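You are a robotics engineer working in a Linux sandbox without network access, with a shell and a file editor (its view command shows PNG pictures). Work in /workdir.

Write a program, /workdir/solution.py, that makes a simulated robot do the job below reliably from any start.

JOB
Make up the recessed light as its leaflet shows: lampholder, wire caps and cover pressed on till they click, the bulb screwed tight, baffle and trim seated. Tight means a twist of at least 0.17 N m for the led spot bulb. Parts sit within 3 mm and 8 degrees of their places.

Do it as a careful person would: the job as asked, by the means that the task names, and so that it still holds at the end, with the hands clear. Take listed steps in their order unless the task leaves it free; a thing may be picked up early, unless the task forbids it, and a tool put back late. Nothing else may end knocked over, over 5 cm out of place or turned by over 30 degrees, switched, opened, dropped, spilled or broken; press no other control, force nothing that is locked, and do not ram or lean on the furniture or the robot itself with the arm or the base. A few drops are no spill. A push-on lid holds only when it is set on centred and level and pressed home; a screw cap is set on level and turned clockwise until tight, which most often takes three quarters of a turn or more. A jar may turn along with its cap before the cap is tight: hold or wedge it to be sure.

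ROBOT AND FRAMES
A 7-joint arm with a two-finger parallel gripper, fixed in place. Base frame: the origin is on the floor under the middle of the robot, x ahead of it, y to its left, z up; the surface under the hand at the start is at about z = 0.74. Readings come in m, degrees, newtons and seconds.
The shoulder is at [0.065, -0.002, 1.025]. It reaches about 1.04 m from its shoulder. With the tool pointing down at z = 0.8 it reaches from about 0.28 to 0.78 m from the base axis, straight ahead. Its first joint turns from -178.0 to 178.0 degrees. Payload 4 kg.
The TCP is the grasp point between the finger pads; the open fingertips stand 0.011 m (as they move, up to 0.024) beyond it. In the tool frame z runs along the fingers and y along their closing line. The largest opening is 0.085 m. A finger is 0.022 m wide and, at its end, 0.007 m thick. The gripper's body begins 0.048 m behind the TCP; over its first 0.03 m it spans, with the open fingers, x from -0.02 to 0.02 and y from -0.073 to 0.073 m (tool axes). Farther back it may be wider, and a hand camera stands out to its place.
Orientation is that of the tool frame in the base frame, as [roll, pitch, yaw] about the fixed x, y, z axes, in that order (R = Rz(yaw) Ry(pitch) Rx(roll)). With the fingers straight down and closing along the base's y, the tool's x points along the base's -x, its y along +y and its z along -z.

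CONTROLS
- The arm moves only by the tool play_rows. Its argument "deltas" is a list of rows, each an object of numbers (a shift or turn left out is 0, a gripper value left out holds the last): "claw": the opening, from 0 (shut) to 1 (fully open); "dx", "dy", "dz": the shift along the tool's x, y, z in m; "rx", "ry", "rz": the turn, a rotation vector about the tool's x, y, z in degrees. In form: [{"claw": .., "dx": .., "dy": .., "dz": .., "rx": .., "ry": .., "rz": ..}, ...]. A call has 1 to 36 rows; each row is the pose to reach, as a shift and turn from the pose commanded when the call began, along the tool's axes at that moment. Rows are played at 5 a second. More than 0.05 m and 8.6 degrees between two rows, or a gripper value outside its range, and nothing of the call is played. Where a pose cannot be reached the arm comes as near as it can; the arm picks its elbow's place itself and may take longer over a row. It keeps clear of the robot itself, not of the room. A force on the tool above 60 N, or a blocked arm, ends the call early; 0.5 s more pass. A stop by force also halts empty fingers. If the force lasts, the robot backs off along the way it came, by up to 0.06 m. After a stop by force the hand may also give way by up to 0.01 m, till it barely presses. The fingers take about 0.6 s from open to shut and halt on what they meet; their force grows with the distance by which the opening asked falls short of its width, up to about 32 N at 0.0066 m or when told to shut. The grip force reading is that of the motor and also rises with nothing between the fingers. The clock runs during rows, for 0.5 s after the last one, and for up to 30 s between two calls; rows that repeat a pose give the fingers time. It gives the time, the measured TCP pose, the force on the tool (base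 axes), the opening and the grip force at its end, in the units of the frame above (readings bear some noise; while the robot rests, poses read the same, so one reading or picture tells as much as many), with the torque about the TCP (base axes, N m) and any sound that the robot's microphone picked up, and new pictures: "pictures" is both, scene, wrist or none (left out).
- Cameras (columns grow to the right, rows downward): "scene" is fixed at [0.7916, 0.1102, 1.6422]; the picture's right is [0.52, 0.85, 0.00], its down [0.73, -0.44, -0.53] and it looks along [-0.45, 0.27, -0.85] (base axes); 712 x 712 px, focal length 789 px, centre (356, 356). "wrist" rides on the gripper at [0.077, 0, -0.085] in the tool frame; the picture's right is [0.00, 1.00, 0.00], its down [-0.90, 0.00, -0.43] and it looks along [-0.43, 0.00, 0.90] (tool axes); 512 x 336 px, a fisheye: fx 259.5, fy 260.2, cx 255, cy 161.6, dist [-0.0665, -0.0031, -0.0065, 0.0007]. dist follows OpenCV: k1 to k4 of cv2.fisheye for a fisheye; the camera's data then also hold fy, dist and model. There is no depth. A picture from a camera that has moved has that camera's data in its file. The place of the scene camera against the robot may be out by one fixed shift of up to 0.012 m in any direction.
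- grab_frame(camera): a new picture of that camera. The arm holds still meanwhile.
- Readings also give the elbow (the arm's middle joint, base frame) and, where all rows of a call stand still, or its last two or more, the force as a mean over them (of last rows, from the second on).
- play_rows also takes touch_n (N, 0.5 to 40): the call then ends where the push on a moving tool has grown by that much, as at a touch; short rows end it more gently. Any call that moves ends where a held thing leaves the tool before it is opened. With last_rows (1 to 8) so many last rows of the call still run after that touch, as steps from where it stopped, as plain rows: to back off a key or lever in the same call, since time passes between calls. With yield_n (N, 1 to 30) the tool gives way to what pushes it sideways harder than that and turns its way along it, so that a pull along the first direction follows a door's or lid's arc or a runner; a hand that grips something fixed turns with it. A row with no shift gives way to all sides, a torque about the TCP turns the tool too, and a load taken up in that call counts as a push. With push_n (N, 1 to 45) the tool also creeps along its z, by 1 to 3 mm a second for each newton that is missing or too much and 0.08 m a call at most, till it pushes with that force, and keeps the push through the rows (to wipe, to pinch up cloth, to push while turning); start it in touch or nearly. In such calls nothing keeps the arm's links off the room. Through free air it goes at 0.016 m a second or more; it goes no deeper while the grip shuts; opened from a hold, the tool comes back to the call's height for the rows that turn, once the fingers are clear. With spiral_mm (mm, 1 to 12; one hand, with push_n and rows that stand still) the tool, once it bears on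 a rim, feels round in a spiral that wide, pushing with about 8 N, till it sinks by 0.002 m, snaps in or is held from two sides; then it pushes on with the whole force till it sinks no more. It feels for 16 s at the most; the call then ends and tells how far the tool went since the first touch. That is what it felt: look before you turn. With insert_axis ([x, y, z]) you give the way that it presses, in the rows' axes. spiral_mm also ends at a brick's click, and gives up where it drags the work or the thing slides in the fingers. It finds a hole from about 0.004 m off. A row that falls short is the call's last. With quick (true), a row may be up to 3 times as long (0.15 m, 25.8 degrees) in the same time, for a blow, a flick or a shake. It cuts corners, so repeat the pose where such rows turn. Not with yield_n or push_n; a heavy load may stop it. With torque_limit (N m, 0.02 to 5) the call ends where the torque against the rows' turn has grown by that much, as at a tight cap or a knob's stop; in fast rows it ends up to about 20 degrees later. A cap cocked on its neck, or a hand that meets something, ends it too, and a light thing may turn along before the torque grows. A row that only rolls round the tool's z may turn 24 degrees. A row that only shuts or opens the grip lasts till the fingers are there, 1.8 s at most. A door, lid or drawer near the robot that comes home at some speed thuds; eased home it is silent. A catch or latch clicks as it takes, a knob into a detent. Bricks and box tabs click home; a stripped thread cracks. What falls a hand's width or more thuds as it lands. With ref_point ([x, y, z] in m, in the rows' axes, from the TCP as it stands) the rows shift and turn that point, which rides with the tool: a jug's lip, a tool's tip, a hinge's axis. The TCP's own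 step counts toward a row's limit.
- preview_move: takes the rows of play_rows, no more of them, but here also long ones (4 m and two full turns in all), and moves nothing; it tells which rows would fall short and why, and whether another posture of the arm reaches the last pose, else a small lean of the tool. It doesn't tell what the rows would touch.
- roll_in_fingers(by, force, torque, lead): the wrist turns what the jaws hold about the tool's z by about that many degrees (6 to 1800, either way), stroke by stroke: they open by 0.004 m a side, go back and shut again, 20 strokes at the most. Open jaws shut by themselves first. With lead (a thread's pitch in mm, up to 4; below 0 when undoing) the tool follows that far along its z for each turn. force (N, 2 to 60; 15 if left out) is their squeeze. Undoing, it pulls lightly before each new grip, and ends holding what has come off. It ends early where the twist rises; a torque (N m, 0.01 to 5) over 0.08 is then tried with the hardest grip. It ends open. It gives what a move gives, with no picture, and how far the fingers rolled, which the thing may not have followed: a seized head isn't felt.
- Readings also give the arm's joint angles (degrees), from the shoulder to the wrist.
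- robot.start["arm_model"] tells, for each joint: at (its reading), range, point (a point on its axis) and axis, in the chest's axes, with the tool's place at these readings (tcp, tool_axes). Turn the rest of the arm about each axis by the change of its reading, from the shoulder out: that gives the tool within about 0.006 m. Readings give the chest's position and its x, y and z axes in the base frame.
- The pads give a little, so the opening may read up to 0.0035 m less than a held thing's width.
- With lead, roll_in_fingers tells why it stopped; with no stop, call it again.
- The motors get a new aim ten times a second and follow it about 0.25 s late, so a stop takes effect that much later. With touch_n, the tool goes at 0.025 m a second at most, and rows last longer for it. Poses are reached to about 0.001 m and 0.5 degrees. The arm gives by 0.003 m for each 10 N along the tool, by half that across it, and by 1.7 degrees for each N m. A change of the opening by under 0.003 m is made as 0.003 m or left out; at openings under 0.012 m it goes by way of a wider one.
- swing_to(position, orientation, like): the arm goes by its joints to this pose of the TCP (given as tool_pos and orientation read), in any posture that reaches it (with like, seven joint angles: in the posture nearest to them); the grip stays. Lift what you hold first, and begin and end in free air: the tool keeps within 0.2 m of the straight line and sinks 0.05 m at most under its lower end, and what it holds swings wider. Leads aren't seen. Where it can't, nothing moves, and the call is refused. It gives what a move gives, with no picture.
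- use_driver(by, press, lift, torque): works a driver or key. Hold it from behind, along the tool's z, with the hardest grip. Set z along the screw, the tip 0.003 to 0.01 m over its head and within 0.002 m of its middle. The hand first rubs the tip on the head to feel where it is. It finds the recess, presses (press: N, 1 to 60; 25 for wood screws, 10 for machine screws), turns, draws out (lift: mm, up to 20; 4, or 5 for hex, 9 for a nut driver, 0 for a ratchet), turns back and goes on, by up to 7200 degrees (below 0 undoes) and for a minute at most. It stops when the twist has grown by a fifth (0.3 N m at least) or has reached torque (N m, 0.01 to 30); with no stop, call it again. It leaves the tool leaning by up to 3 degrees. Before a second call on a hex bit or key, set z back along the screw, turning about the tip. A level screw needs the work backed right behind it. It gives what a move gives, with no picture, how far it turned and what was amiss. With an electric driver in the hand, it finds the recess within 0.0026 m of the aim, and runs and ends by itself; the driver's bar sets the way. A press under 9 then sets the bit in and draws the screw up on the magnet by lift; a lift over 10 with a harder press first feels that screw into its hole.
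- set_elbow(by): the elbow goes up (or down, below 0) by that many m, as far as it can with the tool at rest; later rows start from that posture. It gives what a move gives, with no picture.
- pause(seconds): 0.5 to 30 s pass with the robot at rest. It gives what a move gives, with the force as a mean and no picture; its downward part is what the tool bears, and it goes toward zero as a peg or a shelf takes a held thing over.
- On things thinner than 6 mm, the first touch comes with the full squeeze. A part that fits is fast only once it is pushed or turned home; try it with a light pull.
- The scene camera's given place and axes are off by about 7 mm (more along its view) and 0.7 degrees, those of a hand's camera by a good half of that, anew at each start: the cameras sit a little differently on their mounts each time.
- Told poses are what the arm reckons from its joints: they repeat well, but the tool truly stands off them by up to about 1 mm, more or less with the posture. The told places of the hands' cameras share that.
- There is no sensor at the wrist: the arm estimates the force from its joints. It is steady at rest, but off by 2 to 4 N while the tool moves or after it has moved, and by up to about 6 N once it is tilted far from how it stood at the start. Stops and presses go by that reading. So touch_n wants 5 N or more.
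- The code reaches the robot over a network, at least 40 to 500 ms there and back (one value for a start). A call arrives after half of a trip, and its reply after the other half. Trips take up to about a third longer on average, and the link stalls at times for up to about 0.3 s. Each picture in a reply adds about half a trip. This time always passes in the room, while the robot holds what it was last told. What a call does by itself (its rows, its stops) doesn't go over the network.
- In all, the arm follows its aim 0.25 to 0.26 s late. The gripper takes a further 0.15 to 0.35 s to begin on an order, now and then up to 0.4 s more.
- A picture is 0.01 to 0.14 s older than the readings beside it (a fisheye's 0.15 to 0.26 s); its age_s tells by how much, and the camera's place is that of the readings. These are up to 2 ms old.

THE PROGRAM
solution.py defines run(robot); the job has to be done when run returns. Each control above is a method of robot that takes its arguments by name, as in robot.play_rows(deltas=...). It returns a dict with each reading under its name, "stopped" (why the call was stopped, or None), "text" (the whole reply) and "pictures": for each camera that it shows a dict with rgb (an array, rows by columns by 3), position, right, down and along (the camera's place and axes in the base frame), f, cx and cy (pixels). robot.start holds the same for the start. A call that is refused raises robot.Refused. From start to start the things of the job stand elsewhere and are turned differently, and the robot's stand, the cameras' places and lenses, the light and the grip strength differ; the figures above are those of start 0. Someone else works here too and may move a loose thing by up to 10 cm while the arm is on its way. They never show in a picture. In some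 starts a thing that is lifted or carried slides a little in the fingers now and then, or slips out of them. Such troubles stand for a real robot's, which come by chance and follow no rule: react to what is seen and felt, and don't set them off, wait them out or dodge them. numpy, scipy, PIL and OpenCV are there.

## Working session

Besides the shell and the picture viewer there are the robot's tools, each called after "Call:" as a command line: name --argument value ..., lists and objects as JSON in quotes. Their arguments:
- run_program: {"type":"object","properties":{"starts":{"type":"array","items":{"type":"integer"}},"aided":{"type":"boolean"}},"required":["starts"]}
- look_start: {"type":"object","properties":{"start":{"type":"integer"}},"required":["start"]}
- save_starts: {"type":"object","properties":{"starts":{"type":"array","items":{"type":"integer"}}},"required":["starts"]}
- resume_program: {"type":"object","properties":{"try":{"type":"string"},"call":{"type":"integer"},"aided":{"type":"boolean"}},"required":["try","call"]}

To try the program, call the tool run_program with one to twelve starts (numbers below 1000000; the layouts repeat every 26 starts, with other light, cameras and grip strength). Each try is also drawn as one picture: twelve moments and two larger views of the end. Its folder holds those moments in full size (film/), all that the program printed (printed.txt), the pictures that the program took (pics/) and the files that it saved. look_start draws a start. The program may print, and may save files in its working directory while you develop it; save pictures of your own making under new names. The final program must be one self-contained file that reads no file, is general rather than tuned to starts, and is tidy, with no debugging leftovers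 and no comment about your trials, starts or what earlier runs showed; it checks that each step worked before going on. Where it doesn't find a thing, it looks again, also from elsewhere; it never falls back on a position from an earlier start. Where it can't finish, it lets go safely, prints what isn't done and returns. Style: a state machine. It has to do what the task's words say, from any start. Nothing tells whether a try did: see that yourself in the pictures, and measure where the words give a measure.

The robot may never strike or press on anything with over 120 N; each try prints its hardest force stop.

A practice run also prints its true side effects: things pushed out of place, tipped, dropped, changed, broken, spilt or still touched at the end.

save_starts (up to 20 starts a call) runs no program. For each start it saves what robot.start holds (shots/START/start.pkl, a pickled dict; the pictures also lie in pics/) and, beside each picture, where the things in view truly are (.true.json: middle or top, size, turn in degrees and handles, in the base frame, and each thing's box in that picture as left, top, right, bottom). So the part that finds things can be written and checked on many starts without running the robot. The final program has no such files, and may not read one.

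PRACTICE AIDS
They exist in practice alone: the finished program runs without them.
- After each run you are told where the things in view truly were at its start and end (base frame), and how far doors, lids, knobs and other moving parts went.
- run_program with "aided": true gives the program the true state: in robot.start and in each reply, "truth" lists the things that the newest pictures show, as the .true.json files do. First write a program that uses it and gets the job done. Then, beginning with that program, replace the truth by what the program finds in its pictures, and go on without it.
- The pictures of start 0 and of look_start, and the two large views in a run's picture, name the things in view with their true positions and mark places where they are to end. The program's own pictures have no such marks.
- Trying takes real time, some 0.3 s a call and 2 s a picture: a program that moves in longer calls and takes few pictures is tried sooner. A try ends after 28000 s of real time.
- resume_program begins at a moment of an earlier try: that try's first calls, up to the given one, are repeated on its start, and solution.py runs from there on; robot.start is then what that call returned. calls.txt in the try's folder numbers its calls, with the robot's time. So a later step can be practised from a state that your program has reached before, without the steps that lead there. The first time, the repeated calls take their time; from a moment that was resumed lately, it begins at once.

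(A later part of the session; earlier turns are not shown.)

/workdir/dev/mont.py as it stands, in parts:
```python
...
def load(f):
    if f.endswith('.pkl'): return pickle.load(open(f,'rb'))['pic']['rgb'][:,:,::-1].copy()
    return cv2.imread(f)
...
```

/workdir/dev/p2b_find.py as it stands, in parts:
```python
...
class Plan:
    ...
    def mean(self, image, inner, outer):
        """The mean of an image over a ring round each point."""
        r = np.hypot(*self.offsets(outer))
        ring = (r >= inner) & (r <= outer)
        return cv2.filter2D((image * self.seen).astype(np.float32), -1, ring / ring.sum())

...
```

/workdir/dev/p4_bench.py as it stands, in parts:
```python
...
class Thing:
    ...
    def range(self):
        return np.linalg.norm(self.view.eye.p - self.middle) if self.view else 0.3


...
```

View /workdir/runs/052_start1001/film.png

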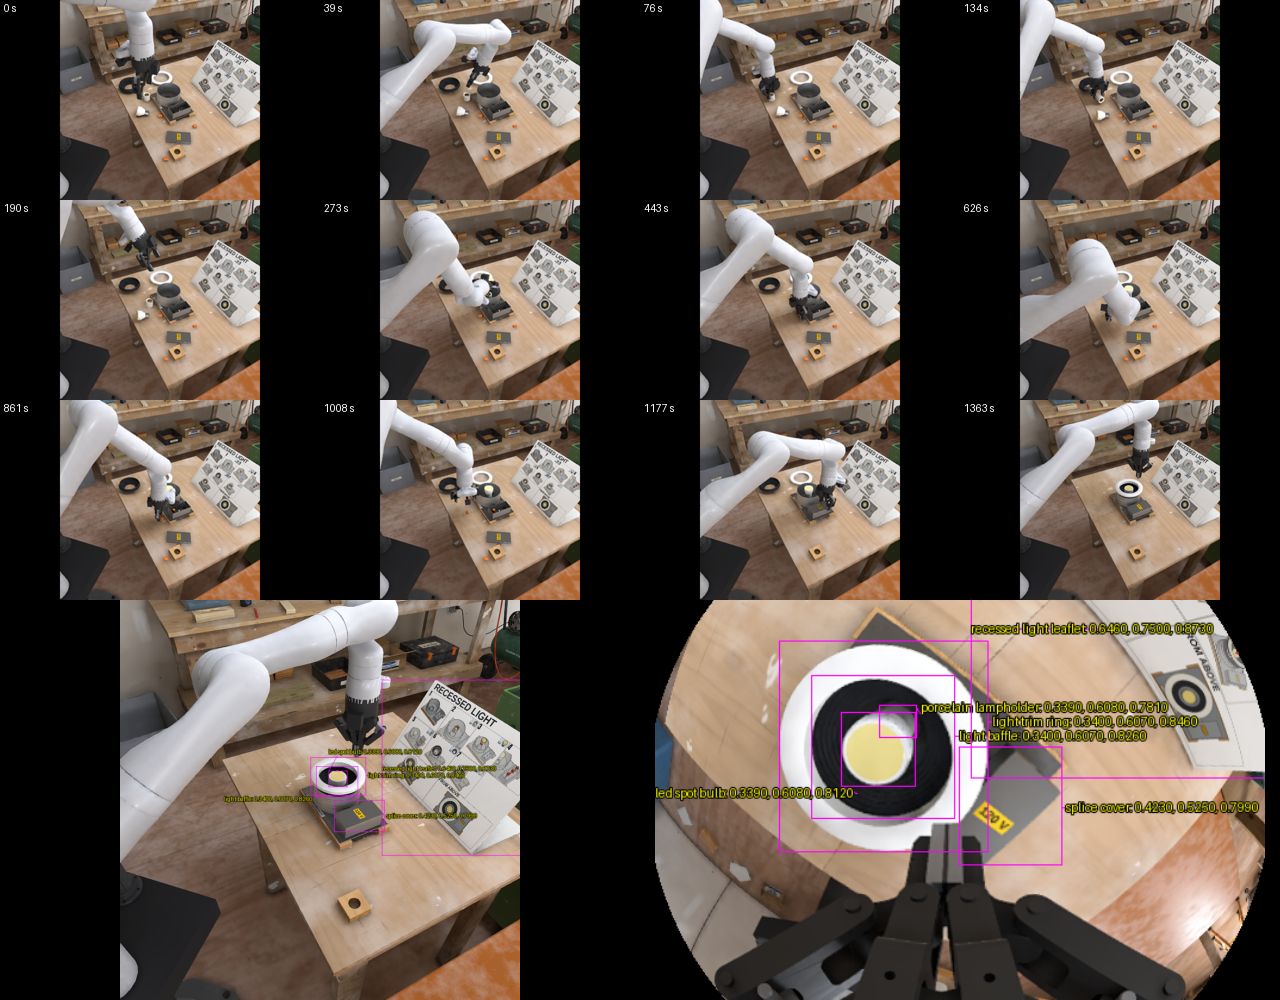

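```bash
cd /workdir && cat runs/052_start1001/pics/010_wrist.json | head -c 900; echo; for d in runs/052_start10*; do echo $d $(ls $d/pics/*_wrist.png | wc -l) rolls $(grep -c roll_in $d/calls.txt); done
cat > /tmp/mm.py <<'E'
import sys,glob,cv2,numpy as np,os
run,a,b=sys.argv[1],int(sys.argv[2]),int(sys.argv[3]); out=sys.argv[4]
fs=sorted(glob.glob(f'/workdir/runs/052_start{run}/pics/*_wrist.png'))[a:b]
ims=[]
for f in fs:
    im=cv2.resize(cv2.imread(f),None,fx=0.44,fy=0.44,interpolation=cv2.INTER_AREA)
    cv2.putText(im,os.path.basename(f)[:3],(2,12),0,0.45,(0,255,0),1); ims.append(im)
C=8
while len(ims)%C: ims.append(ims[0]*0)
cv2.imwrite(out,np.vstack([np.hstack(ims[i:i+C]) for i in range(0,len(ims),C)]))
E
python3 /tmp/mm.py 1001 8 64 /tmp/a.png; python3 /tmp/mm.py 1001 64 130 /tmp/b.png
```

```text
{"position": [0.4016, 0.5484, 1.0346], "right": [-0.7561, -0.6545, 0.0007], "down": [-0.5914, 0.6836, 0.4276], "along": [-0.2804, 0.3229, -0.9039], "f": 259.5, "cx": 255.0, "cy": 161.6, "fy": 260.2, "dist": [-0.0665, -0.0031, -0.0065, 0.0007], "model": "fisheye", "age_s": 0.227}
runs/052_start1000 106 rolls 3
runs/052_start1001 159 rolls 3
runs/052_start1002 79 rolls 3
runs/052_start1003 98 rolls 3
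runs/052_start1004 80 rolls 3
runs/052_start1005 80 rolls 3
runs/052_start1006 79 rolls 3
runs/052_start1007 74 rolls 3
runs/052_start1008 79 rolls 3
runs/052_start1009 74 rolls 3
runs/052_start1010 77 rolls 3
runs/052_start1011 86 rolls 3
```

View /tmp/a.png

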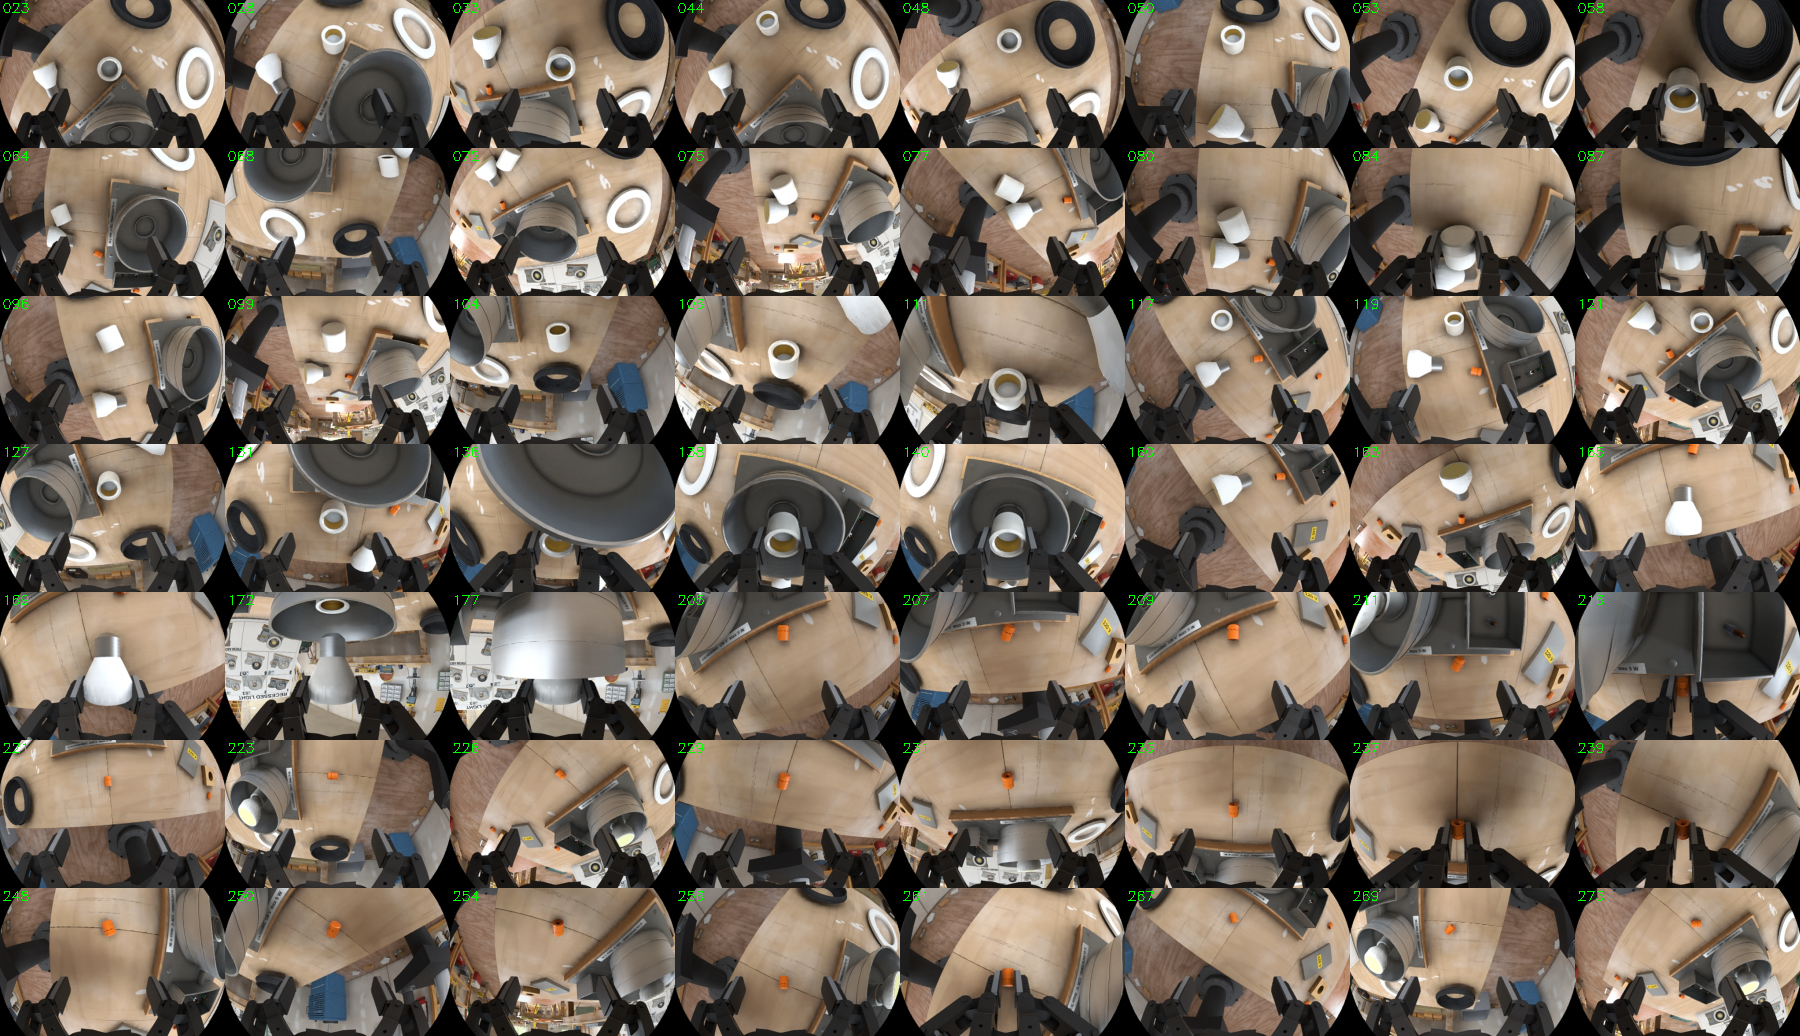

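```bash
cd /workdir && cat > /tmp/caps.py <<'E'
import glob,cv2,numpy as np,os,json,re
ends={1000:(.41,.467,.494,.383),1001:(.339,.608,.423,.525),1002:(.304,.502,.387,.419),1003:(.57,-.11,.57,-.228),1004:(.446,.431,.529,.348),1005:(.375,.431,.458,.348),
1006:(.375,.502,.458,.419),1007:(.481,.325,.564,.242),1008:(.269,.537,.352,.454),1009:(.34,.608,.423,.525),1010:(.41,.467,.494,.383),1011:(.52,.24,.52,.122)}
tiles=[]
for s,(hx,hy,bx,by) in ends.items():
    u=np.array([bx-hx,by-hy,0]);u/=np.linalg.norm(u);v=np.cross([0,0,1],u)
    P=np.array([[bx,by,0.796]+k*0.0328*v for k in(-1,0,1)]);best=None
    for f in sorted(glob.glob(f'runs/052_start{s}/pics/*_wrist.png')):
        c=json.load(open(f[:-3]+'json'));R=np.column_stack([c[k] for k in('right','down','along')]);q=(P-c['position'])@R
        if (q[:,2]<0.02).any(): continue
        r=np.hypot(q[:,0],q[:,1]);th=np.arctan2(r,q[:,2]);d=th*np.polyval([*c['dist'][::-1],1],th**2)
        px=q[:,:2]*(d/r)[:,None]*[c['f'],c['fy']]+[c['cx'],c['cy']]
        if px.min()<8 or px[:,0].max()>503 or px[:,1].max()>327: continue
        im=cv2.imread(f);b,g,rr=cv2.split(im.astype(float));o=((rr-(g+b)/2)>0.42*rr)&(rr>50)
        sc=min(o[int(y)-7:int(y)+8,int(x)-7:int(x)+8].mean() for x,y in px)
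        if best is None or sc>best[0]: best=(sc,f,px,im)
    sc,f,px,im=best;m=px.mean(0);h=max(45,np.linalg.norm(px[0]-px[2])*1.0)
    t=cv2.warpAffine(im,np.array([[130/h,0,130-m[0]*130/h],[0,130/h,130-m[1]*130/h]]),(260,260))
    cv2.putText(t,f'{s} {os.path.basename(f)[:3]} {sc:.2f}',(2,14),0,0.5,(0,255,0),1);tiles.append(t)
cv2.imwrite('/tmp/c.png',np.vstack([np.hstack(tiles[i:i+6]) for i in(0,6)]))
E
python3 /tmp/caps.py; grep -h "fingers rolled" runs/051*/log.txt runs/050_start19[2-4]/log.txt | sed 's/| p:.*| torque/| torque/; s/| q: [^|]*//' | cut -c1-260
```

```text
t: 200.7 | torque: [-0.21 -0.09 0.03] | width: 0.0728 | fingers rolled: 990.0 | strokes: 6
t: 226.2 | torque: [-0.18 -0.17 0.03] | width: 0.0724 | fingers rolled: 71.0 | strokes: 3 | stopped: the twist at the wrist rose to the torque asked for
t: 238.3 | torque: [-0.17 -0.2 -0.05] | width: 0.0737 | fingers rolled: 1.0 | strokes: 2 | stopped: the twist at the wrist rose to the torque asked for
t: 213.3 | torque: [-0.11 0.22 -0.16] | width: 0.0736 | fingers rolled: 790.0 | strokes: 5
t: 254.3 | torque: [-0.11 -0.21 -0.07] | width: 0.0733 | fingers rolled: 270.0 | strokes: 4 | stopped: the twist at the wrist rose to the torque asked for
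t: 266.6 | torque: [-0.09 0.0 -0.04] | width: 0.0723 | fingers rolled: 0.0 | strokes: 2 | stopped: the twist at the wrist rose to the torque asked for
t: 210.0 | torque: [0.33 -0.2 0.05] | width: 0.0729 | fingers rolled: 770.0 | strokes: 5
t: 250.2 | torque: [0.32 -0.3 -0.11] | width: 0.0723 | fingers rolled: 296.0 | strokes: 4 | stopped: the twist at the wrist rose to the torque asked for
t: 263.8 | torque: [0.43 0.04 -0.31] | width: 0.0733 | fingers rolled: 1.0 | strokes: 2 | stopped: the twist at the wrist rose to the torque asked for
t: 218.8 | torque: [-0.02 0.03 -0.09] | width: 0.0733 | fingers rolled: 980.0 | strokes: 6
t: 245.6 | torque: [0.34 0.15 -0.07] | width: 0.0737 | fingers rolled: 91.0 | strokes: 3 | stopped: the twist at the wrist rose to the torque asked for
t: 257.7 | torque: [0.13 0.13 -0.05] | width: 0.0737 | fingers rolled: 2.0 | strokes: 2 | stopped: the twist at the wrist rose to the torque asked for
t: 269.9 | torque: [-0.18 -0.32 -0.13] | width: 0.0736 | fingers rolled: 870.0 | strokes: 6
t: 309.0 | torque: [0.04 -0.32 -0.1] | width: 0.0736 | fingers rolled: 193.0 | strokes: 4 | stopped: the twist at the wrist rose to the torque asked for
t: 322.0 | torque: [0.18 -0.18 -0.13] | width: 0.0733 | fingers rolled: 1.0 | strokes: 2 | stopped: the twist at the wrist rose to the torque asked for
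```

View /tmp/c.png

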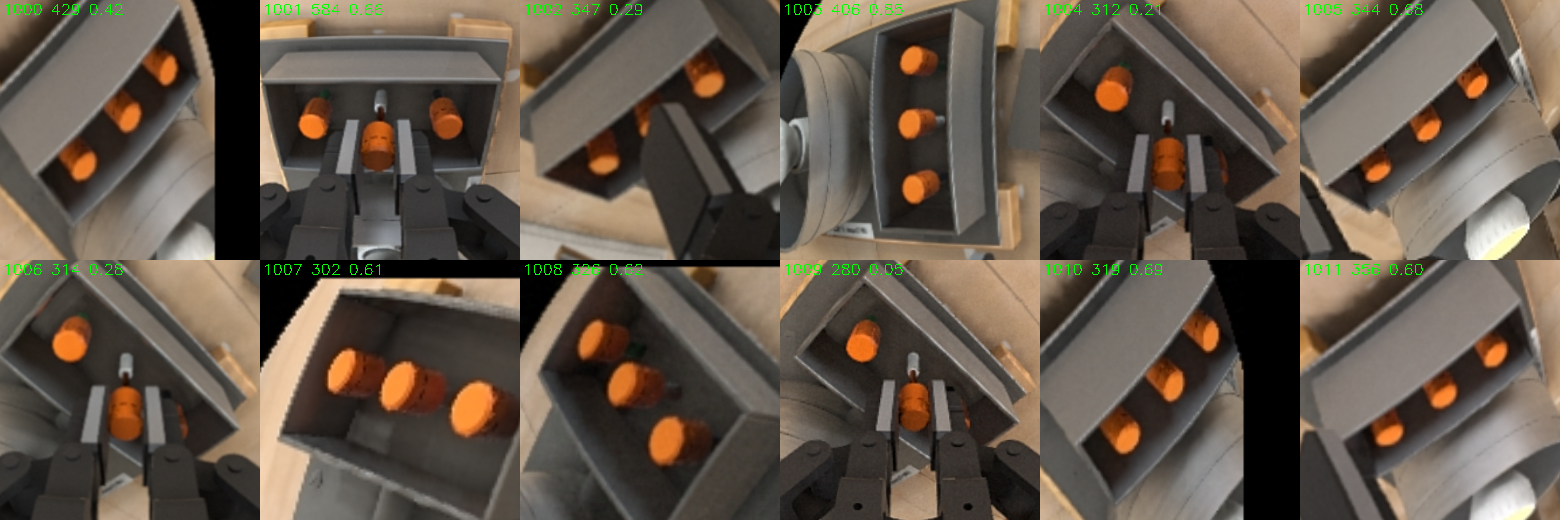

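Call:
run_program --starts '[1012,1013,1014,1015,1016,1017,1018,1019,1020,1021,1022,1023]'

```text
start 1012: the program ran to its end; ended at 953 s after 437 calls; force stops 1, the hardest at 60 N; side effects: none; picture: runs/053_start1012/film.png
truly, at the start (base frame, m): light baffle middle [0.356, 0.224, 0.758], turned 113.0 degrees; light trim ring middle [0.436, 0.417, 0.749], turned -139.0 degrees; porcelain lampholder middle [0.671, 0.104, 0.759], turned 111.0 degrees; led spot bulb middle [0.788, -0.04, 0.76], turned 120.0 degrees; push-on wire cap middle [0.654, 0.296, 0.747], turned -126.0 degrees; push-on wire cap middle [0.683, 0.039, 0.747], turned 47.0 degrees; push-on wire cap middle [0.66, -0.127, 0.747], turned 121.0 degrees; splice cover middle [0.821, 0.149, 0.745], turned 17.0 degrees
truly, at the end (base frame, m): light baffle middle [0.552, 0.254, 0.826], turned 83.0 degrees; light trim ring middle [0.552, 0.254, 0.846], turned -169.0 degrees; porcelain lampholder middle [0.552, 0.254, 0.781], turned 141.0 degrees; led spot bulb middle [0.552, 0.254, 0.812], turned -108.0 degrees; splice cover middle [0.635, 0.171, 0.799], turned -45.0 degrees; recessed light leaflet middle [0.812, 0.443, 0.873], turned -48.0 degrees
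The light is made up.

start 1013: the program ran to its end; ended at 989 s after 462 calls; force stops 0; side effects: none; picture: runs/053_start1013/film.png
truly, at the start (base frame, m): light baffle middle [0.163, 0.469, 0.758], turned -61.0 degrees; light trim ring middle [0.312, 0.622, 0.749], turned -126.0 degrees; porcelain lampholder middle [0.334, 0.244, 0.759], turned 165.0 degrees; led spot bulb middle [0.284, 0.362, 0.763], turned -41.0 degrees; push-on wire cap middle [0.343, 0.317, 0.747], turned -74.0 degrees; push-on wire cap middle [0.594, 0.416, 0.747], turned 1.0 degrees; push-on wire cap middle [0.462, 0.261, 0.747], turned 136.0 degrees; splice cover middle [0.609, 0.247, 0.745], turned -24.0 degrees; recessed light leaflet middle [0.617, 0.611, 0.873], turned -48.0 degrees
truly, at the end (base frame, m): light baffle middle [0.376, 0.431, 0.826], turned -148.0 degrees; light trim ring middle [0.376, 0.432, 0.846], turned -116.0 degrees; porcelain lampholder middle [0.375, 0.431, 0.781], turned -157.0 degrees; led spot bulb middle [0.375, 0.431, 0.812], turned -115.0 degrees; splice cover middle [0.458, 0.348, 0.799], turned -45.0 degrees; recessed light leaflet middle [0.617, 0.611, 0.873], turned -48.0 degrees
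The light is made up.

start 1014: the program ran to its end; ended at 962 s after 412 calls; force stops 0; side effects: none; picture: runs/053_start1014/film.png
truly, at the start (base frame, m): light baffle middle [0.198, 0.374, 0.758], turned -52.0 degrees; light trim ring middle [0.144, 0.576, 0.749], turned -8.0 degrees; porcelain lampholder middle [0.341, 0.632, 0.759], turned -124.0 degrees; led spot bulb middle [0.597, 0.422, 0.76], turned 10.0 degrees; push-on wire cap middle [0.544, 0.486, 0.747], turned -115.0 degrees; push-on wire cap middle [0.489, 0.387, 0.747], turned 100.0 degrees; push-on wire cap middle [0.632, 0.329, 0.747], turned 121.0 degrees; splice cover middle [0.633, 0.528, 0.745], turned -171.0 degrees
truly, at the end (base frame, m): light baffle middle [0.36, 0.521, 0.826], turned -96.0 degrees; light trim ring middle [0.361, 0.521, 0.846], turned -8.0 degrees; porcelain lampholder middle [0.36, 0.52, 0.781], turned -137.0 degrees; led spot bulb middle [0.36, 0.52, 0.812], turned -29.0 degrees; splice cover middle [0.478, 0.52, 0.799], turned -180.0 degrees; recessed light leaflet middle [0.3, 0.816, 0.873], turned -2.0 degrees
The light is made up.

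start 1015: the program ran to its end; ended at 984 s after 410 calls; force stops 0; side effects: none; picture: runs/053_start1015/film.png
truly, at the start (base frame, m): light baffle middle [0.187, 0.487, 0.758], turned -19.0 degrees; light trim ring middle [0.358, 0.634, 0.749], turned 44.0 degrees; porcelain lampholder middle [0.436, 0.187, 0.759], turned -154.0 degrees; led spot bulb middle [0.722, 0.179, 0.76], turned -114.0 degrees; push-on wire cap middle [0.566, 0.447, 0.747], turned 9.0 degrees; push-on wire cap middle [0.474, 0.108, 0.747], turned -159.0 degrees; push-on wire cap middle [0.548, 0.068, 0.747], turned 164.0 degrees; splice cover middle [0.63, 0.251, 0.745], turned -52.0 degrees
truly, at the end (base frame, m): light baffle middle [0.446, 0.431, 0.826], turned -62.0 degrees; light trim ring middle [0.446, 0.431, 0.846], turned 44.0 degrees; porcelain lampholder middle [0.446, 0.431, 0.781], turned -94.0 degrees; led spot bulb middle [0.446, 0.431, 0.812], turned -77.0 degrees; splice cover middle [0.529, 0.348, 0.799], turned -45.0 degrees; recessed light leaflet middle [0.726, 0.546, 0.873], turned -29.0 degrees
The light is made up.

start 1016: the program ran to its end; ended at 923 s after 427 calls; force stops 0; side effects: none; picture: runs/053_start1016/film.png
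truly, at the start (base frame, m): light baffle middle [0.149, 0.545, 0.758], turned 163.0 degrees; light trim ring middle [0.272, 0.752, 0.749], turned 129.0 degrees; porcelain lampholder middle [0.253, 0.456, 0.759], turned -54.0 degrees; led spot bulb middle [0.612, 0.337, 0.76], turned 72.0 degrees; push-on wire cap middle [0.31, 0.417, 0.747], turned -164.0 degrees; push-on wire cap middle [0.417, 0.21, 0.747], turned -22.0 degrees; push-on wire cap middle [0.543, 0.416, 0.747], turned 139.0 degrees; splice cover middle [0.456, 0.367, 0.745], turned 163.0 degrees
truly, at the end (base frame, m): light baffle middle [0.339, 0.537, 0.826], turned 135.0 degrees; light trim ring middle [0.339, 0.537, 0.846], turned 159.0 degrees; porcelain lampholder middle [0.34, 0.537, 0.781], turned -70.0 degrees; led spot bulb middle [0.34, 0.537, 0.812], turned -66.0 degrees; splice cover middle [0.423, 0.454, 0.799], turned 135.0 degrees; recessed light leaflet middle [0.592, 0.737, 0.873], turned -47.0 degrees
The light is made up.

start 1017: the program ran to its end; ended at 875 s after 392 calls; force stops 0; side effects: none; picture: runs/053_start1017/film.png
truly, at the start (base frame, m): light baffle middle [0.208, 0.541, 0.758], turned 178.0 degrees; light trim ring middle [0.314, 0.719, 0.749], turned -52.0 degrees; porcelain lampholder middle [0.522, 0.336, 0.759], turned -89.0 degrees; led spot bulb middle [0.438, 0.268, 0.76], turned 32.0 degrees; push-on wire cap middle [0.671, 0.337, 0.747], turned 25.0 degrees; push-on wire cap middle [0.379, 0.351, 0.747], turned 154.0 degrees; push-on wire cap middle [0.492, 0.219, 0.747], turned -88.0 degrees; splice cover middle [0.755, 0.435, 0.745], turned -76.0 degrees
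truly, at the end (base frame, m): light baffle middle [0.41, 0.537, 0.826], turned 149.0 degrees; light trim ring middle [0.41, 0.537, 0.846], turned -38.0 degrees; porcelain lampholder middle [0.41, 0.537, 0.781], turned -59.0 degrees; led spot bulb middle [0.41, 0.537, 0.812], turned -81.0 degrees; splice cover middle [0.494, 0.454, 0.799], turned -45.0 degrees; recessed light leaflet middle [0.586, 0.793, 0.873], turned -41.0 degrees
The light is made up.

start 1018: the program ran to its end; ended at 979 s after 384 calls; force stops 0; side effects: none; picture: runs/053_start1018/film.png
truly, at the start (base frame, m): light baffle middle [0.261, 0.47, 0.758], turned -88.0 degrees; light trim ring middle [0.371, 0.648, 0.749], turned 45.0 degrees; porcelain lampholder middle [0.432, 0.294, 0.759], turned 165.0 degrees; led spot bulb middle [0.453, 0.198, 0.76], turned 80.0 degrees; push-on wire cap middle [0.661, 0.156, 0.747], turned -179.0 degrees; push-on wire cap middle [0.59, 0.05, 0.747], turned -23.0 degrees; push-on wire cap middle [0.398, 0.24, 0.747], turned -90.0 degrees; splice cover middle [0.709, 0.271, 0.745], turned 57.0 degrees
truly, at the end (base frame, m): light baffle middle [0.446, 0.431, 0.826], turned -119.0 degrees; light trim ring middle [0.447, 0.432, 0.846], turned 45.0 degrees; porcelain lampholder middle [0.446, 0.431, 0.781], turned 164.0 degrees; led spot bulb middle [0.446, 0.431, 0.812], turned 141.0 degrees; splice cover middle [0.529, 0.348, 0.799], turned -44.0 degrees; recessed light leaflet middle [0.747, 0.551, 0.873], turned -54.0 degrees
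The light is made up.

start 1019: the program ran to its end; ended at 871 s after 375 calls; force stops 0; side effects: none; picture: runs/053_start1019/film.png
truly, at the start (base frame, m): light baffle middle [0.184, 0.524, 0.758], turned 89.0 degrees; light trim ring middle [0.297, 0.7, 0.749], turned 142.0 degrees; porcelain lampholder middle [0.58, 0.477, 0.759], turned -11.0 degrees; led spot bulb middle [0.629, 0.089, 0.755], turned -42.0 degrees; push-on wire cap middle [0.481, 0.257, 0.747], turned -103.0 degrees; push-on wire cap middle [0.325, 0.335, 0.747], turned 145.0 degrees; push-on wire cap middle [0.423, 0.293, 0.747], turned -64.0 degrees; splice cover middle [0.778, 0.396, 0.745], turned 167.0 degrees
truly, at the end (base frame, m): light baffle middle [0.41, 0.466, 0.826], turned 59.0 degrees; light trim ring middle [0.41, 0.466, 0.846], turned 157.0 degrees; porcelain lampholder middle [0.41, 0.467, 0.781], turned -42.0 degrees; led spot bulb middle [0.41, 0.467, 0.812], turned -41.0 degrees; splice cover middle [0.494, 0.383, 0.799], turned 135.0 degrees; recessed light leaflet middle [0.611, 0.675, 0.873], turned -46.0 degrees
The light is made up.

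start 1020: the program ran to its end; ended at 1245 s after 546 calls; force stops 0; side effects: none; picture: runs/053_start1020/film.png
truly, at the start (base frame, m): light baffle middle [0.32, 0.488, 0.758], turned 178.0 degrees; light trim ring middle [0.554, 0.627, 0.749], turned -166.0 degrees; porcelain lampholder middle [0.569, 0.266, 0.759], turned -13.0 degrees; led spot bulb middle [0.284, 0.029, 0.76], turned 85.0 degrees; push-on wire cap middle [0.404, 0.204, 0.747], turned 41.0 degrees; push-on wire cap middle [0.283, 0.346, 0.747], turned -7.0 degrees; push-on wire cap middle [0.561, 0.371, 0.747], turned -59.0 degrees; splice cover middle [0.501, 0.094, 0.745], turned -28.0 degrees
truly, at the end (base frame, m): light baffle middle [0.47, 0.39, 0.826], turned 178.0 degrees; light trim ring middle [0.47, 0.391, 0.846], turned 148.0 degrees; porcelain lampholder middle [0.47, 0.39, 0.781], turned 0.0 degrees; led spot bulb middle [0.47, 0.39, 0.812], turned -146.0 degrees; splice cover middle [0.47, 0.272, 0.799], turned -90.0 degrees; recessed light leaflet middle [0.771, 0.413, 0.873], turned -93.0 degrees
truly, parts that move: job box lid turns from 0 (shut) to 95 (open) degrees: 0 at the start, 0 to 0 on the way, 0 at the end
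The light is made up.

start 1021: the program ran to its end; ended at 1248 s after 563 calls; force stops 0; side effects: none; picture: runs/053_start1021/film.png
truly, at the start (base frame, m): light baffle middle [0.504, 0.443, 0.758], turned 2.0 degrees; light trim ring middle [0.719, 0.403, 0.749], turned 108.0 degrees; porcelain lampholder middle [0.673, -0.023, 0.759], turned 25.0 degrees; led spot bulb middle [0.496, 0.218, 0.76], turned -21.0 degrees; push-on wire cap middle [0.714, 0.221, 0.747], turned 31.0 degrees; push-on wire cap middle [0.504, 0.075, 0.747], turned 65.0 degrees; push-on wire cap middle [0.442, -0.058, 0.747], turned 6.0 degrees; splice cover middle [0.554, -0.077, 0.745], turned -178.0 degrees
truly, at the end (base frame, m): light baffle middle [0.621, 0.19, 0.826], turned -1.0 degrees; light trim ring middle [0.621, 0.191, 0.846], turned 55.0 degrees; porcelain lampholder middle [0.62, 0.19, 0.781], turned 14.0 degrees; led spot bulb middle [0.62, 0.19, 0.812], turned -67.0 degrees; splice cover middle [0.62, 0.072, 0.799], turned 90.0 degrees; recessed light leaflet middle [0.918, 0.036, 0.873], turned -82.0 degrees
The light is made up.

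start 1022: the program ran to its end; ended at 942 s after 430 calls; force stops 1, the hardest at 90 N; side effects: none; picture: runs/053_start1022/film.png
truly, at the start (base frame, m): light baffle middle [0.079, 0.568, 0.758], turned -114.0 degrees; light trim ring middle [0.215, 0.732, 0.749], turned -59.0 degrees; porcelain lampholder middle [0.543, 0.211, 0.759], turned 155.0 degrees; led spot bulb middle [0.287, 0.383, 0.76], turned -72.0 degrees; push-on wire cap middle [0.527, 0.447, 0.747], turned -155.0 degrees; push-on wire cap middle [0.351, 0.265, 0.747], turned -160.0 degrees; push-on wire cap middle [0.409, 0.258, 0.747], turned 174.0 degrees; splice cover middle [0.488, 0.337, 0.745], turned -2.0 degrees
truly, at the end (base frame, m): light baffle middle [0.34, 0.537, 0.826], turned 117.0 degrees; light trim ring middle [0.34, 0.538, 0.846], turned -58.0 degrees; porcelain lampholder middle [0.34, 0.537, 0.781], turned 170.0 degrees; led spot bulb middle [0.34, 0.537, 0.812], turned -91.0 degrees; splice cover middle [0.423, 0.454, 0.799], turned -45.0 degrees; recessed light leaflet middle [0.53, 0.762, 0.873], turned -49.0 degrees
The light is made up.

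start 1023: the program ran to its end; ended at 948 s after 398 calls; force stops 0; side effects: none; picture: runs/053_start1023/film.png
truly, at the start (base frame, m): light baffle middle [0.081, 0.595, 0.758], turned 157.0 degrees; light trim ring middle [0.232, 0.762, 0.749], turned -43.0 degrees; porcelain lampholder middle [0.552, 0.228, 0.759], turned -16.0 degrees; led spot bulb middle [0.187, 0.513, 0.76], turned 121.0 degrees; push-on wire cap middle [0.266, 0.348, 0.747], turned -165.0 degrees; push-on wire cap middle [0.539, 0.461, 0.747], turned 28.0 degrees; push-on wire cap middle [0.465, 0.542, 0.747], turned -43.0 degrees; splice cover middle [0.425, 0.282, 0.745], turned 143.0 degrees
truly, at the end (base frame, m): light baffle middle [0.339, 0.537, 0.826], turned 112.0 degrees; light trim ring middle [0.34, 0.536, 0.846], turned -27.0 degrees; porcelain lampholder middle [0.34, 0.537, 0.781], turned 59.0 degrees; led spot bulb middle [0.34, 0.537, 0.812], turned -107.0 degrees; splice cover middle [0.423, 0.454, 0.799], turned 135.0 degrees; recessed light leaflet middle [0.608, 0.711, 0.873], turned -52.0 degrees
The light is made up.
```

```bash
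cd /workdir && for s in 1012 1022; do echo == $s; grep -vE "(play_rows|grab_frame|swing_to|roll_in_fingers)$" runs/053_start$s/calls.txt | head; cat runs/053_start$s/printed.txt; ls runs/053_start$s/film; done
cat > /tmp/mm.py <<'E'
import sys,glob,cv2,numpy as np,os
run,a,b=sys.argv[1],int(sys.argv[2]),int(sys.argv[3]); out=sys.argv[4]
sc=float(sys.argv[5]) if len(sys.argv)>5 else 0.34
fs=sorted(glob.glob(f'/workdir/runs/{run}/pics/*_wrist.png'))[a:b]
ims=[]
for f in fs:
    im=cv2.resize(cv2.imread(f),None,fx=sc,fy=sc,interpolation=cv2.INTER_AREA)
    cv2.putText(im,os.path.basename(f)[:3],(2,12),0,0.45,(0,255,0),1); ims.append(im)
C=int(1800/(512*sc))
while len(ims)%C: ims.append(ims[0]*0)
cv2.imwrite(out,np.vstack([np.hstack(ims[i:i+C]) for i in range(0,len(ims),C)]))
E
python3 /tmp/mm.py 053_start1022 8 98 /tmp/a.png; ls runs/053_start1022/pics/*_wrist.png runs/053_start1012/pics/*_wrist.png | wc -l; grep -l "force on the tool" runs/04*/log.txt runs/05*/log.txt 2>/dev/null | head; grep -h "stopped" runs/04[4-9]*/log.txt runs/05*/log.txt | sed 's/.*stopped/stopped/; s/row [0-9]*/row/' | sort | uniq -c | sort -rn | head -12
```

```text
== 1012
The light is made up.
00_0s.png
01_27s.png
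02_54s.png
03_91s.png
04_122s.png
05_158s.png
06_279s.png
07_355s.png
08_451s.png
09_629s.png
10_782s.png
11_953s.png
== 1022
The light is made up.
00_0s.png
01_31s.png
02_61s.png
03_86s.png
04_121s.png
05_246s.png
06_322s.png
07_400s.png
08_498s.png
09_614s.png
10_760s.png
11_942s.png
182
runs/045_start171/log.txt
   1330 stopped in row: TOUCH
     91 stopped: the twist at the wrist rose to the torque asked for
     24 stopped in row: the held thing left the tool
     13 stopped in row: it sank and bears again or is held from two sides
      2 stopped: the held thing left the tool; the commanded pose is now the measured one
      2 stopped: the held thing left the tool
      2 stopped in row: the held thing left the tool; the commanded pose is now the measured one
      2 stopped in row: the arm was blocked
      1 stopped in row: the held thing left the tool; t False
      1 stopped in row: the force on the tool passed its limit at 60 N (the readings are from after the stop)
      1 stopped in row: the arm was blocked; the comman True
      1 stopped in row: the arm was blocked; the comman False
```

View /tmp/a.png

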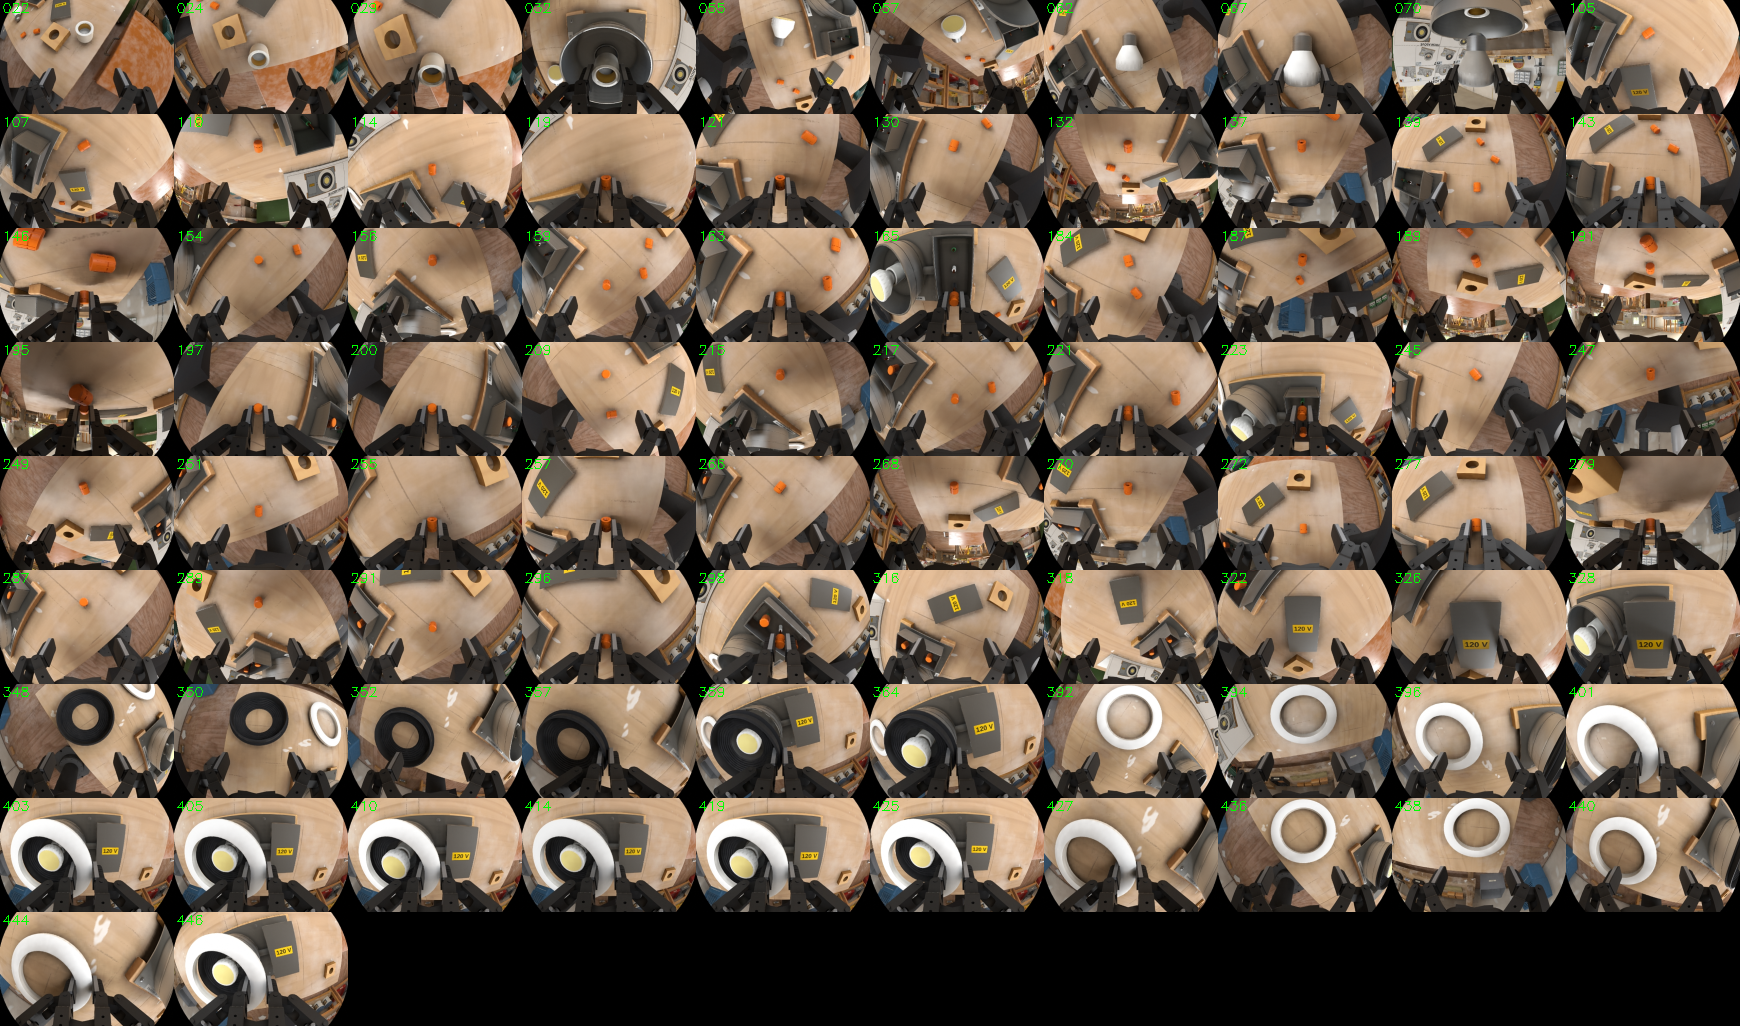

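```bash
cd /workdir && cp solution.py /workdir/dev/final_052.py && cat > /tmp/map.py <<'E'
import sys,glob,os,json,numpy as np
run=sys.argv[1]; lo,hi=int(sys.argv[2]),int(sys.argv[3])
calls=[l.split() for l in open(f'runs/{run}/calls.txt') if l.strip()]
pics=sorted(glob.glob(f'runs/{run}/pics/*_wrist.json'))[1:]
k=0;prev=0;out=[]
for c in calls:
    t=float(c[1]); s=f"{c[0]}:{c[3][:4]} {t-prev:.1f}s"; prev=t
    if c[3]=='grab_frame':
        j=json.load(open(pics[k])); s=f"{c[0]}:PIC {os.path.basename(pics[k])[:3]} {j['position']}\n"; cur=int(os.path.basename(pics[k])[:3]); k+=1
        if lo<=cur<=hi: print(' '.join(out),s,end='')
        out=[]
    else: out.append(s)
E
python3 /tmp/map.py 053_start1022 189 216; echo; python3 /tmp/map.py 053_start1022 401 446; python3 /tmp/mm.py 053_start1012 8 98 /tmp/b.png;  grep -B6 -A3 "passed its limit" runs/045_start171/log.txt | cut -c1-250
```

```text
158:play 5.4s 159:PIC 189 [0.3158, 0.2927, 0.8578]
160:play 3.4s 161:PIC 191 [0.2805, 0.2739, 0.8169]
162:play 1.7s 163:play 2.9s 164:play 1.2s 165:PIC 195 [0.2811, 0.2751, 0.7713]
166:play 6.3s 167:PIC 197 [0.3525, 0.3266, 0.8919]
168:play 1.5s 169:PIC 200 [0.3522, 0.3276, 0.8884]
170:play 1.1s 171:play 2.7s 172:play 1.4s 173:play 1.4s 174:play 1.7s 175:play 1.8s 176:play 1.8s 177:play 3.0s 178:PIC 209 [0.3296, 0.3347, 0.898]
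179:play 2.0s 180:swin 1.5s 181:swin 8.8s 182:play 1.5s 183:PIC 215 [0.3411, 0.2696, 0.8828]

356:play 1.7s 357:play 2.8s 358:play 1.9s 359:PIC 401 [0.3137, 0.7157, 0.851]
360:play 5.0s 361:PIC 403 [0.4402, 0.5464, 0.9685]
362:play 1.5s 363:PIC 405 [0.4399, 0.5474, 0.9669]
364:play 1.4s 365:play 2.8s 366:play 1.5s 367:play 1.8s 368:PIC 410 [0.4394, 0.5475, 0.9494]
369:play 6.7s 370:play 1.6s 371:play 1.5s 372:PIC 414 [0.4393, 0.547, 0.9666]
373:play 1.3s 374:play 2.6s 375:play 1.6s 376:play 1.8s 377:PIC 419 [0.4396, 0.5472, 0.9489]
378:play 16.9s 379:play 1.6s 380:play 1.2s 381:play 1.0s 382:PIC 425 [0.438, 0.5443, 0.9777]
383:play 4.5s 384:PIC 427 [0.1712, 0.6349, 0.8603]
385:play 1.1s 386:play 2.6s 387:play 1.6s 388:play 1.4s 389:play 1.4s 390:play 1.9s 391:play 1.4s 392:play 1.7s 393:PIC 436 [0.0971, 0.5678, 0.9491]
394:play 4.8s 395:PIC 438 [0.1654, 0.5136, 0.9269]
396:play 4.4s 397:PIC 440 [0.1779, 0.6293, 0.8957]
398:play 1.7s 399:play 2.8s 400:play 2.0s 401:PIC 444 [0.1782, 0.628, 0.8508]
402:play 4.5s 403:PIC 446 [0.439, 0.521, 0.9694]
t: 1003.8 | p: [0.5881 -0.171 0.9041] | o: [179.8 -0.1 15.1] | force: [1.5 -1.5 -2.1] | torque: [0.34 0.12 -0.1] | width: 0.0333 | q: [-16.0 39.8 3.8 75.5 -2.6 64.6 35.1]
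t: 1004.9 | p: [0.5875 -0.1709 0.9086] | o: [179.9 -0.1 15.1] | force: [1.7 -1.2 -1.6] | torque: [0.28 0.17 -0.09] | width: 0.0333 | q: [-16.0 39.5 3.8 75.2 -2.6 65.2 35.0]
==== trim seat
t: 1006.9 | p: [0.5903 -0.0625 0.9245] | o: [180.0 0.0 -12.3] | force: [0.6 -2.7 -0.7] | torque: [0.41 0.01 -0.06] | width: 0.0333 | q: [-1.0 36.1 10.1 78.8 -6.5 65.7 -0.4]
t: 1008.4 | p: [0.5903 -0.0624 0.9244] | o: [-180.0 0.0 -12.2] | force: [0.5 -2.7 -0.7] | torque: [0.4 -0.01 -0.06] | width: 0.0 | q: [-1.0 36.1 10.1 78.8 -6.5 65.7 -0.3]
t: 1010.9 | p: [0.5896 -0.0616 0.8869] | o: [-180.0 0.0 -12.2] | force: [-0.4 -1.7 0.8] | torque: [0.42 -0.05 -0.08] | width: 0.0 | q: [-1.1 38.4 9.7 82.0 -6.9 60.1 0.0]
t: 1012.8 | p: [0.5899 -0.0616 0.8789] | o: [-179.9 0.0 -12.2] | force: [0.5 -0.4 2.1] | torque: [0.14 0.06 0.0] | width: 0.0 | q: [-1.3 39.1 9.5 82.5 -7.1 59.0 0.2] | stops so far: 1 the hardest at 60 N | stopped in row 6: the force on the tool pass
t: 1014.3 | p: [0.59 -0.0615 0.8789] | o: [-179.8 -0.1 -12.2] | force: [-1.3 -0.8 8.0] | torque: [0.24 0.23 0.02] | width: 0.0 | q: [-1.4 39.0 9.5 82.6 -7.2 58.9 0.3] | stops so far: 1 the hardest at 60 N
## proud -0.1000 0
t: 1016.3 | p: [0.5905 -0.0623 0.919] | o: [-179.9 -0.1 -12.2] | force: [-0.5 -0.2 -0.6] | torque: [0.06 -0.12 -0.08] | width: 0.0 | q: [-1.2 36.4 9.8 79.3 -6.5 64.8 -0.3] | stops so far: 1 the hardest at 60 N
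```

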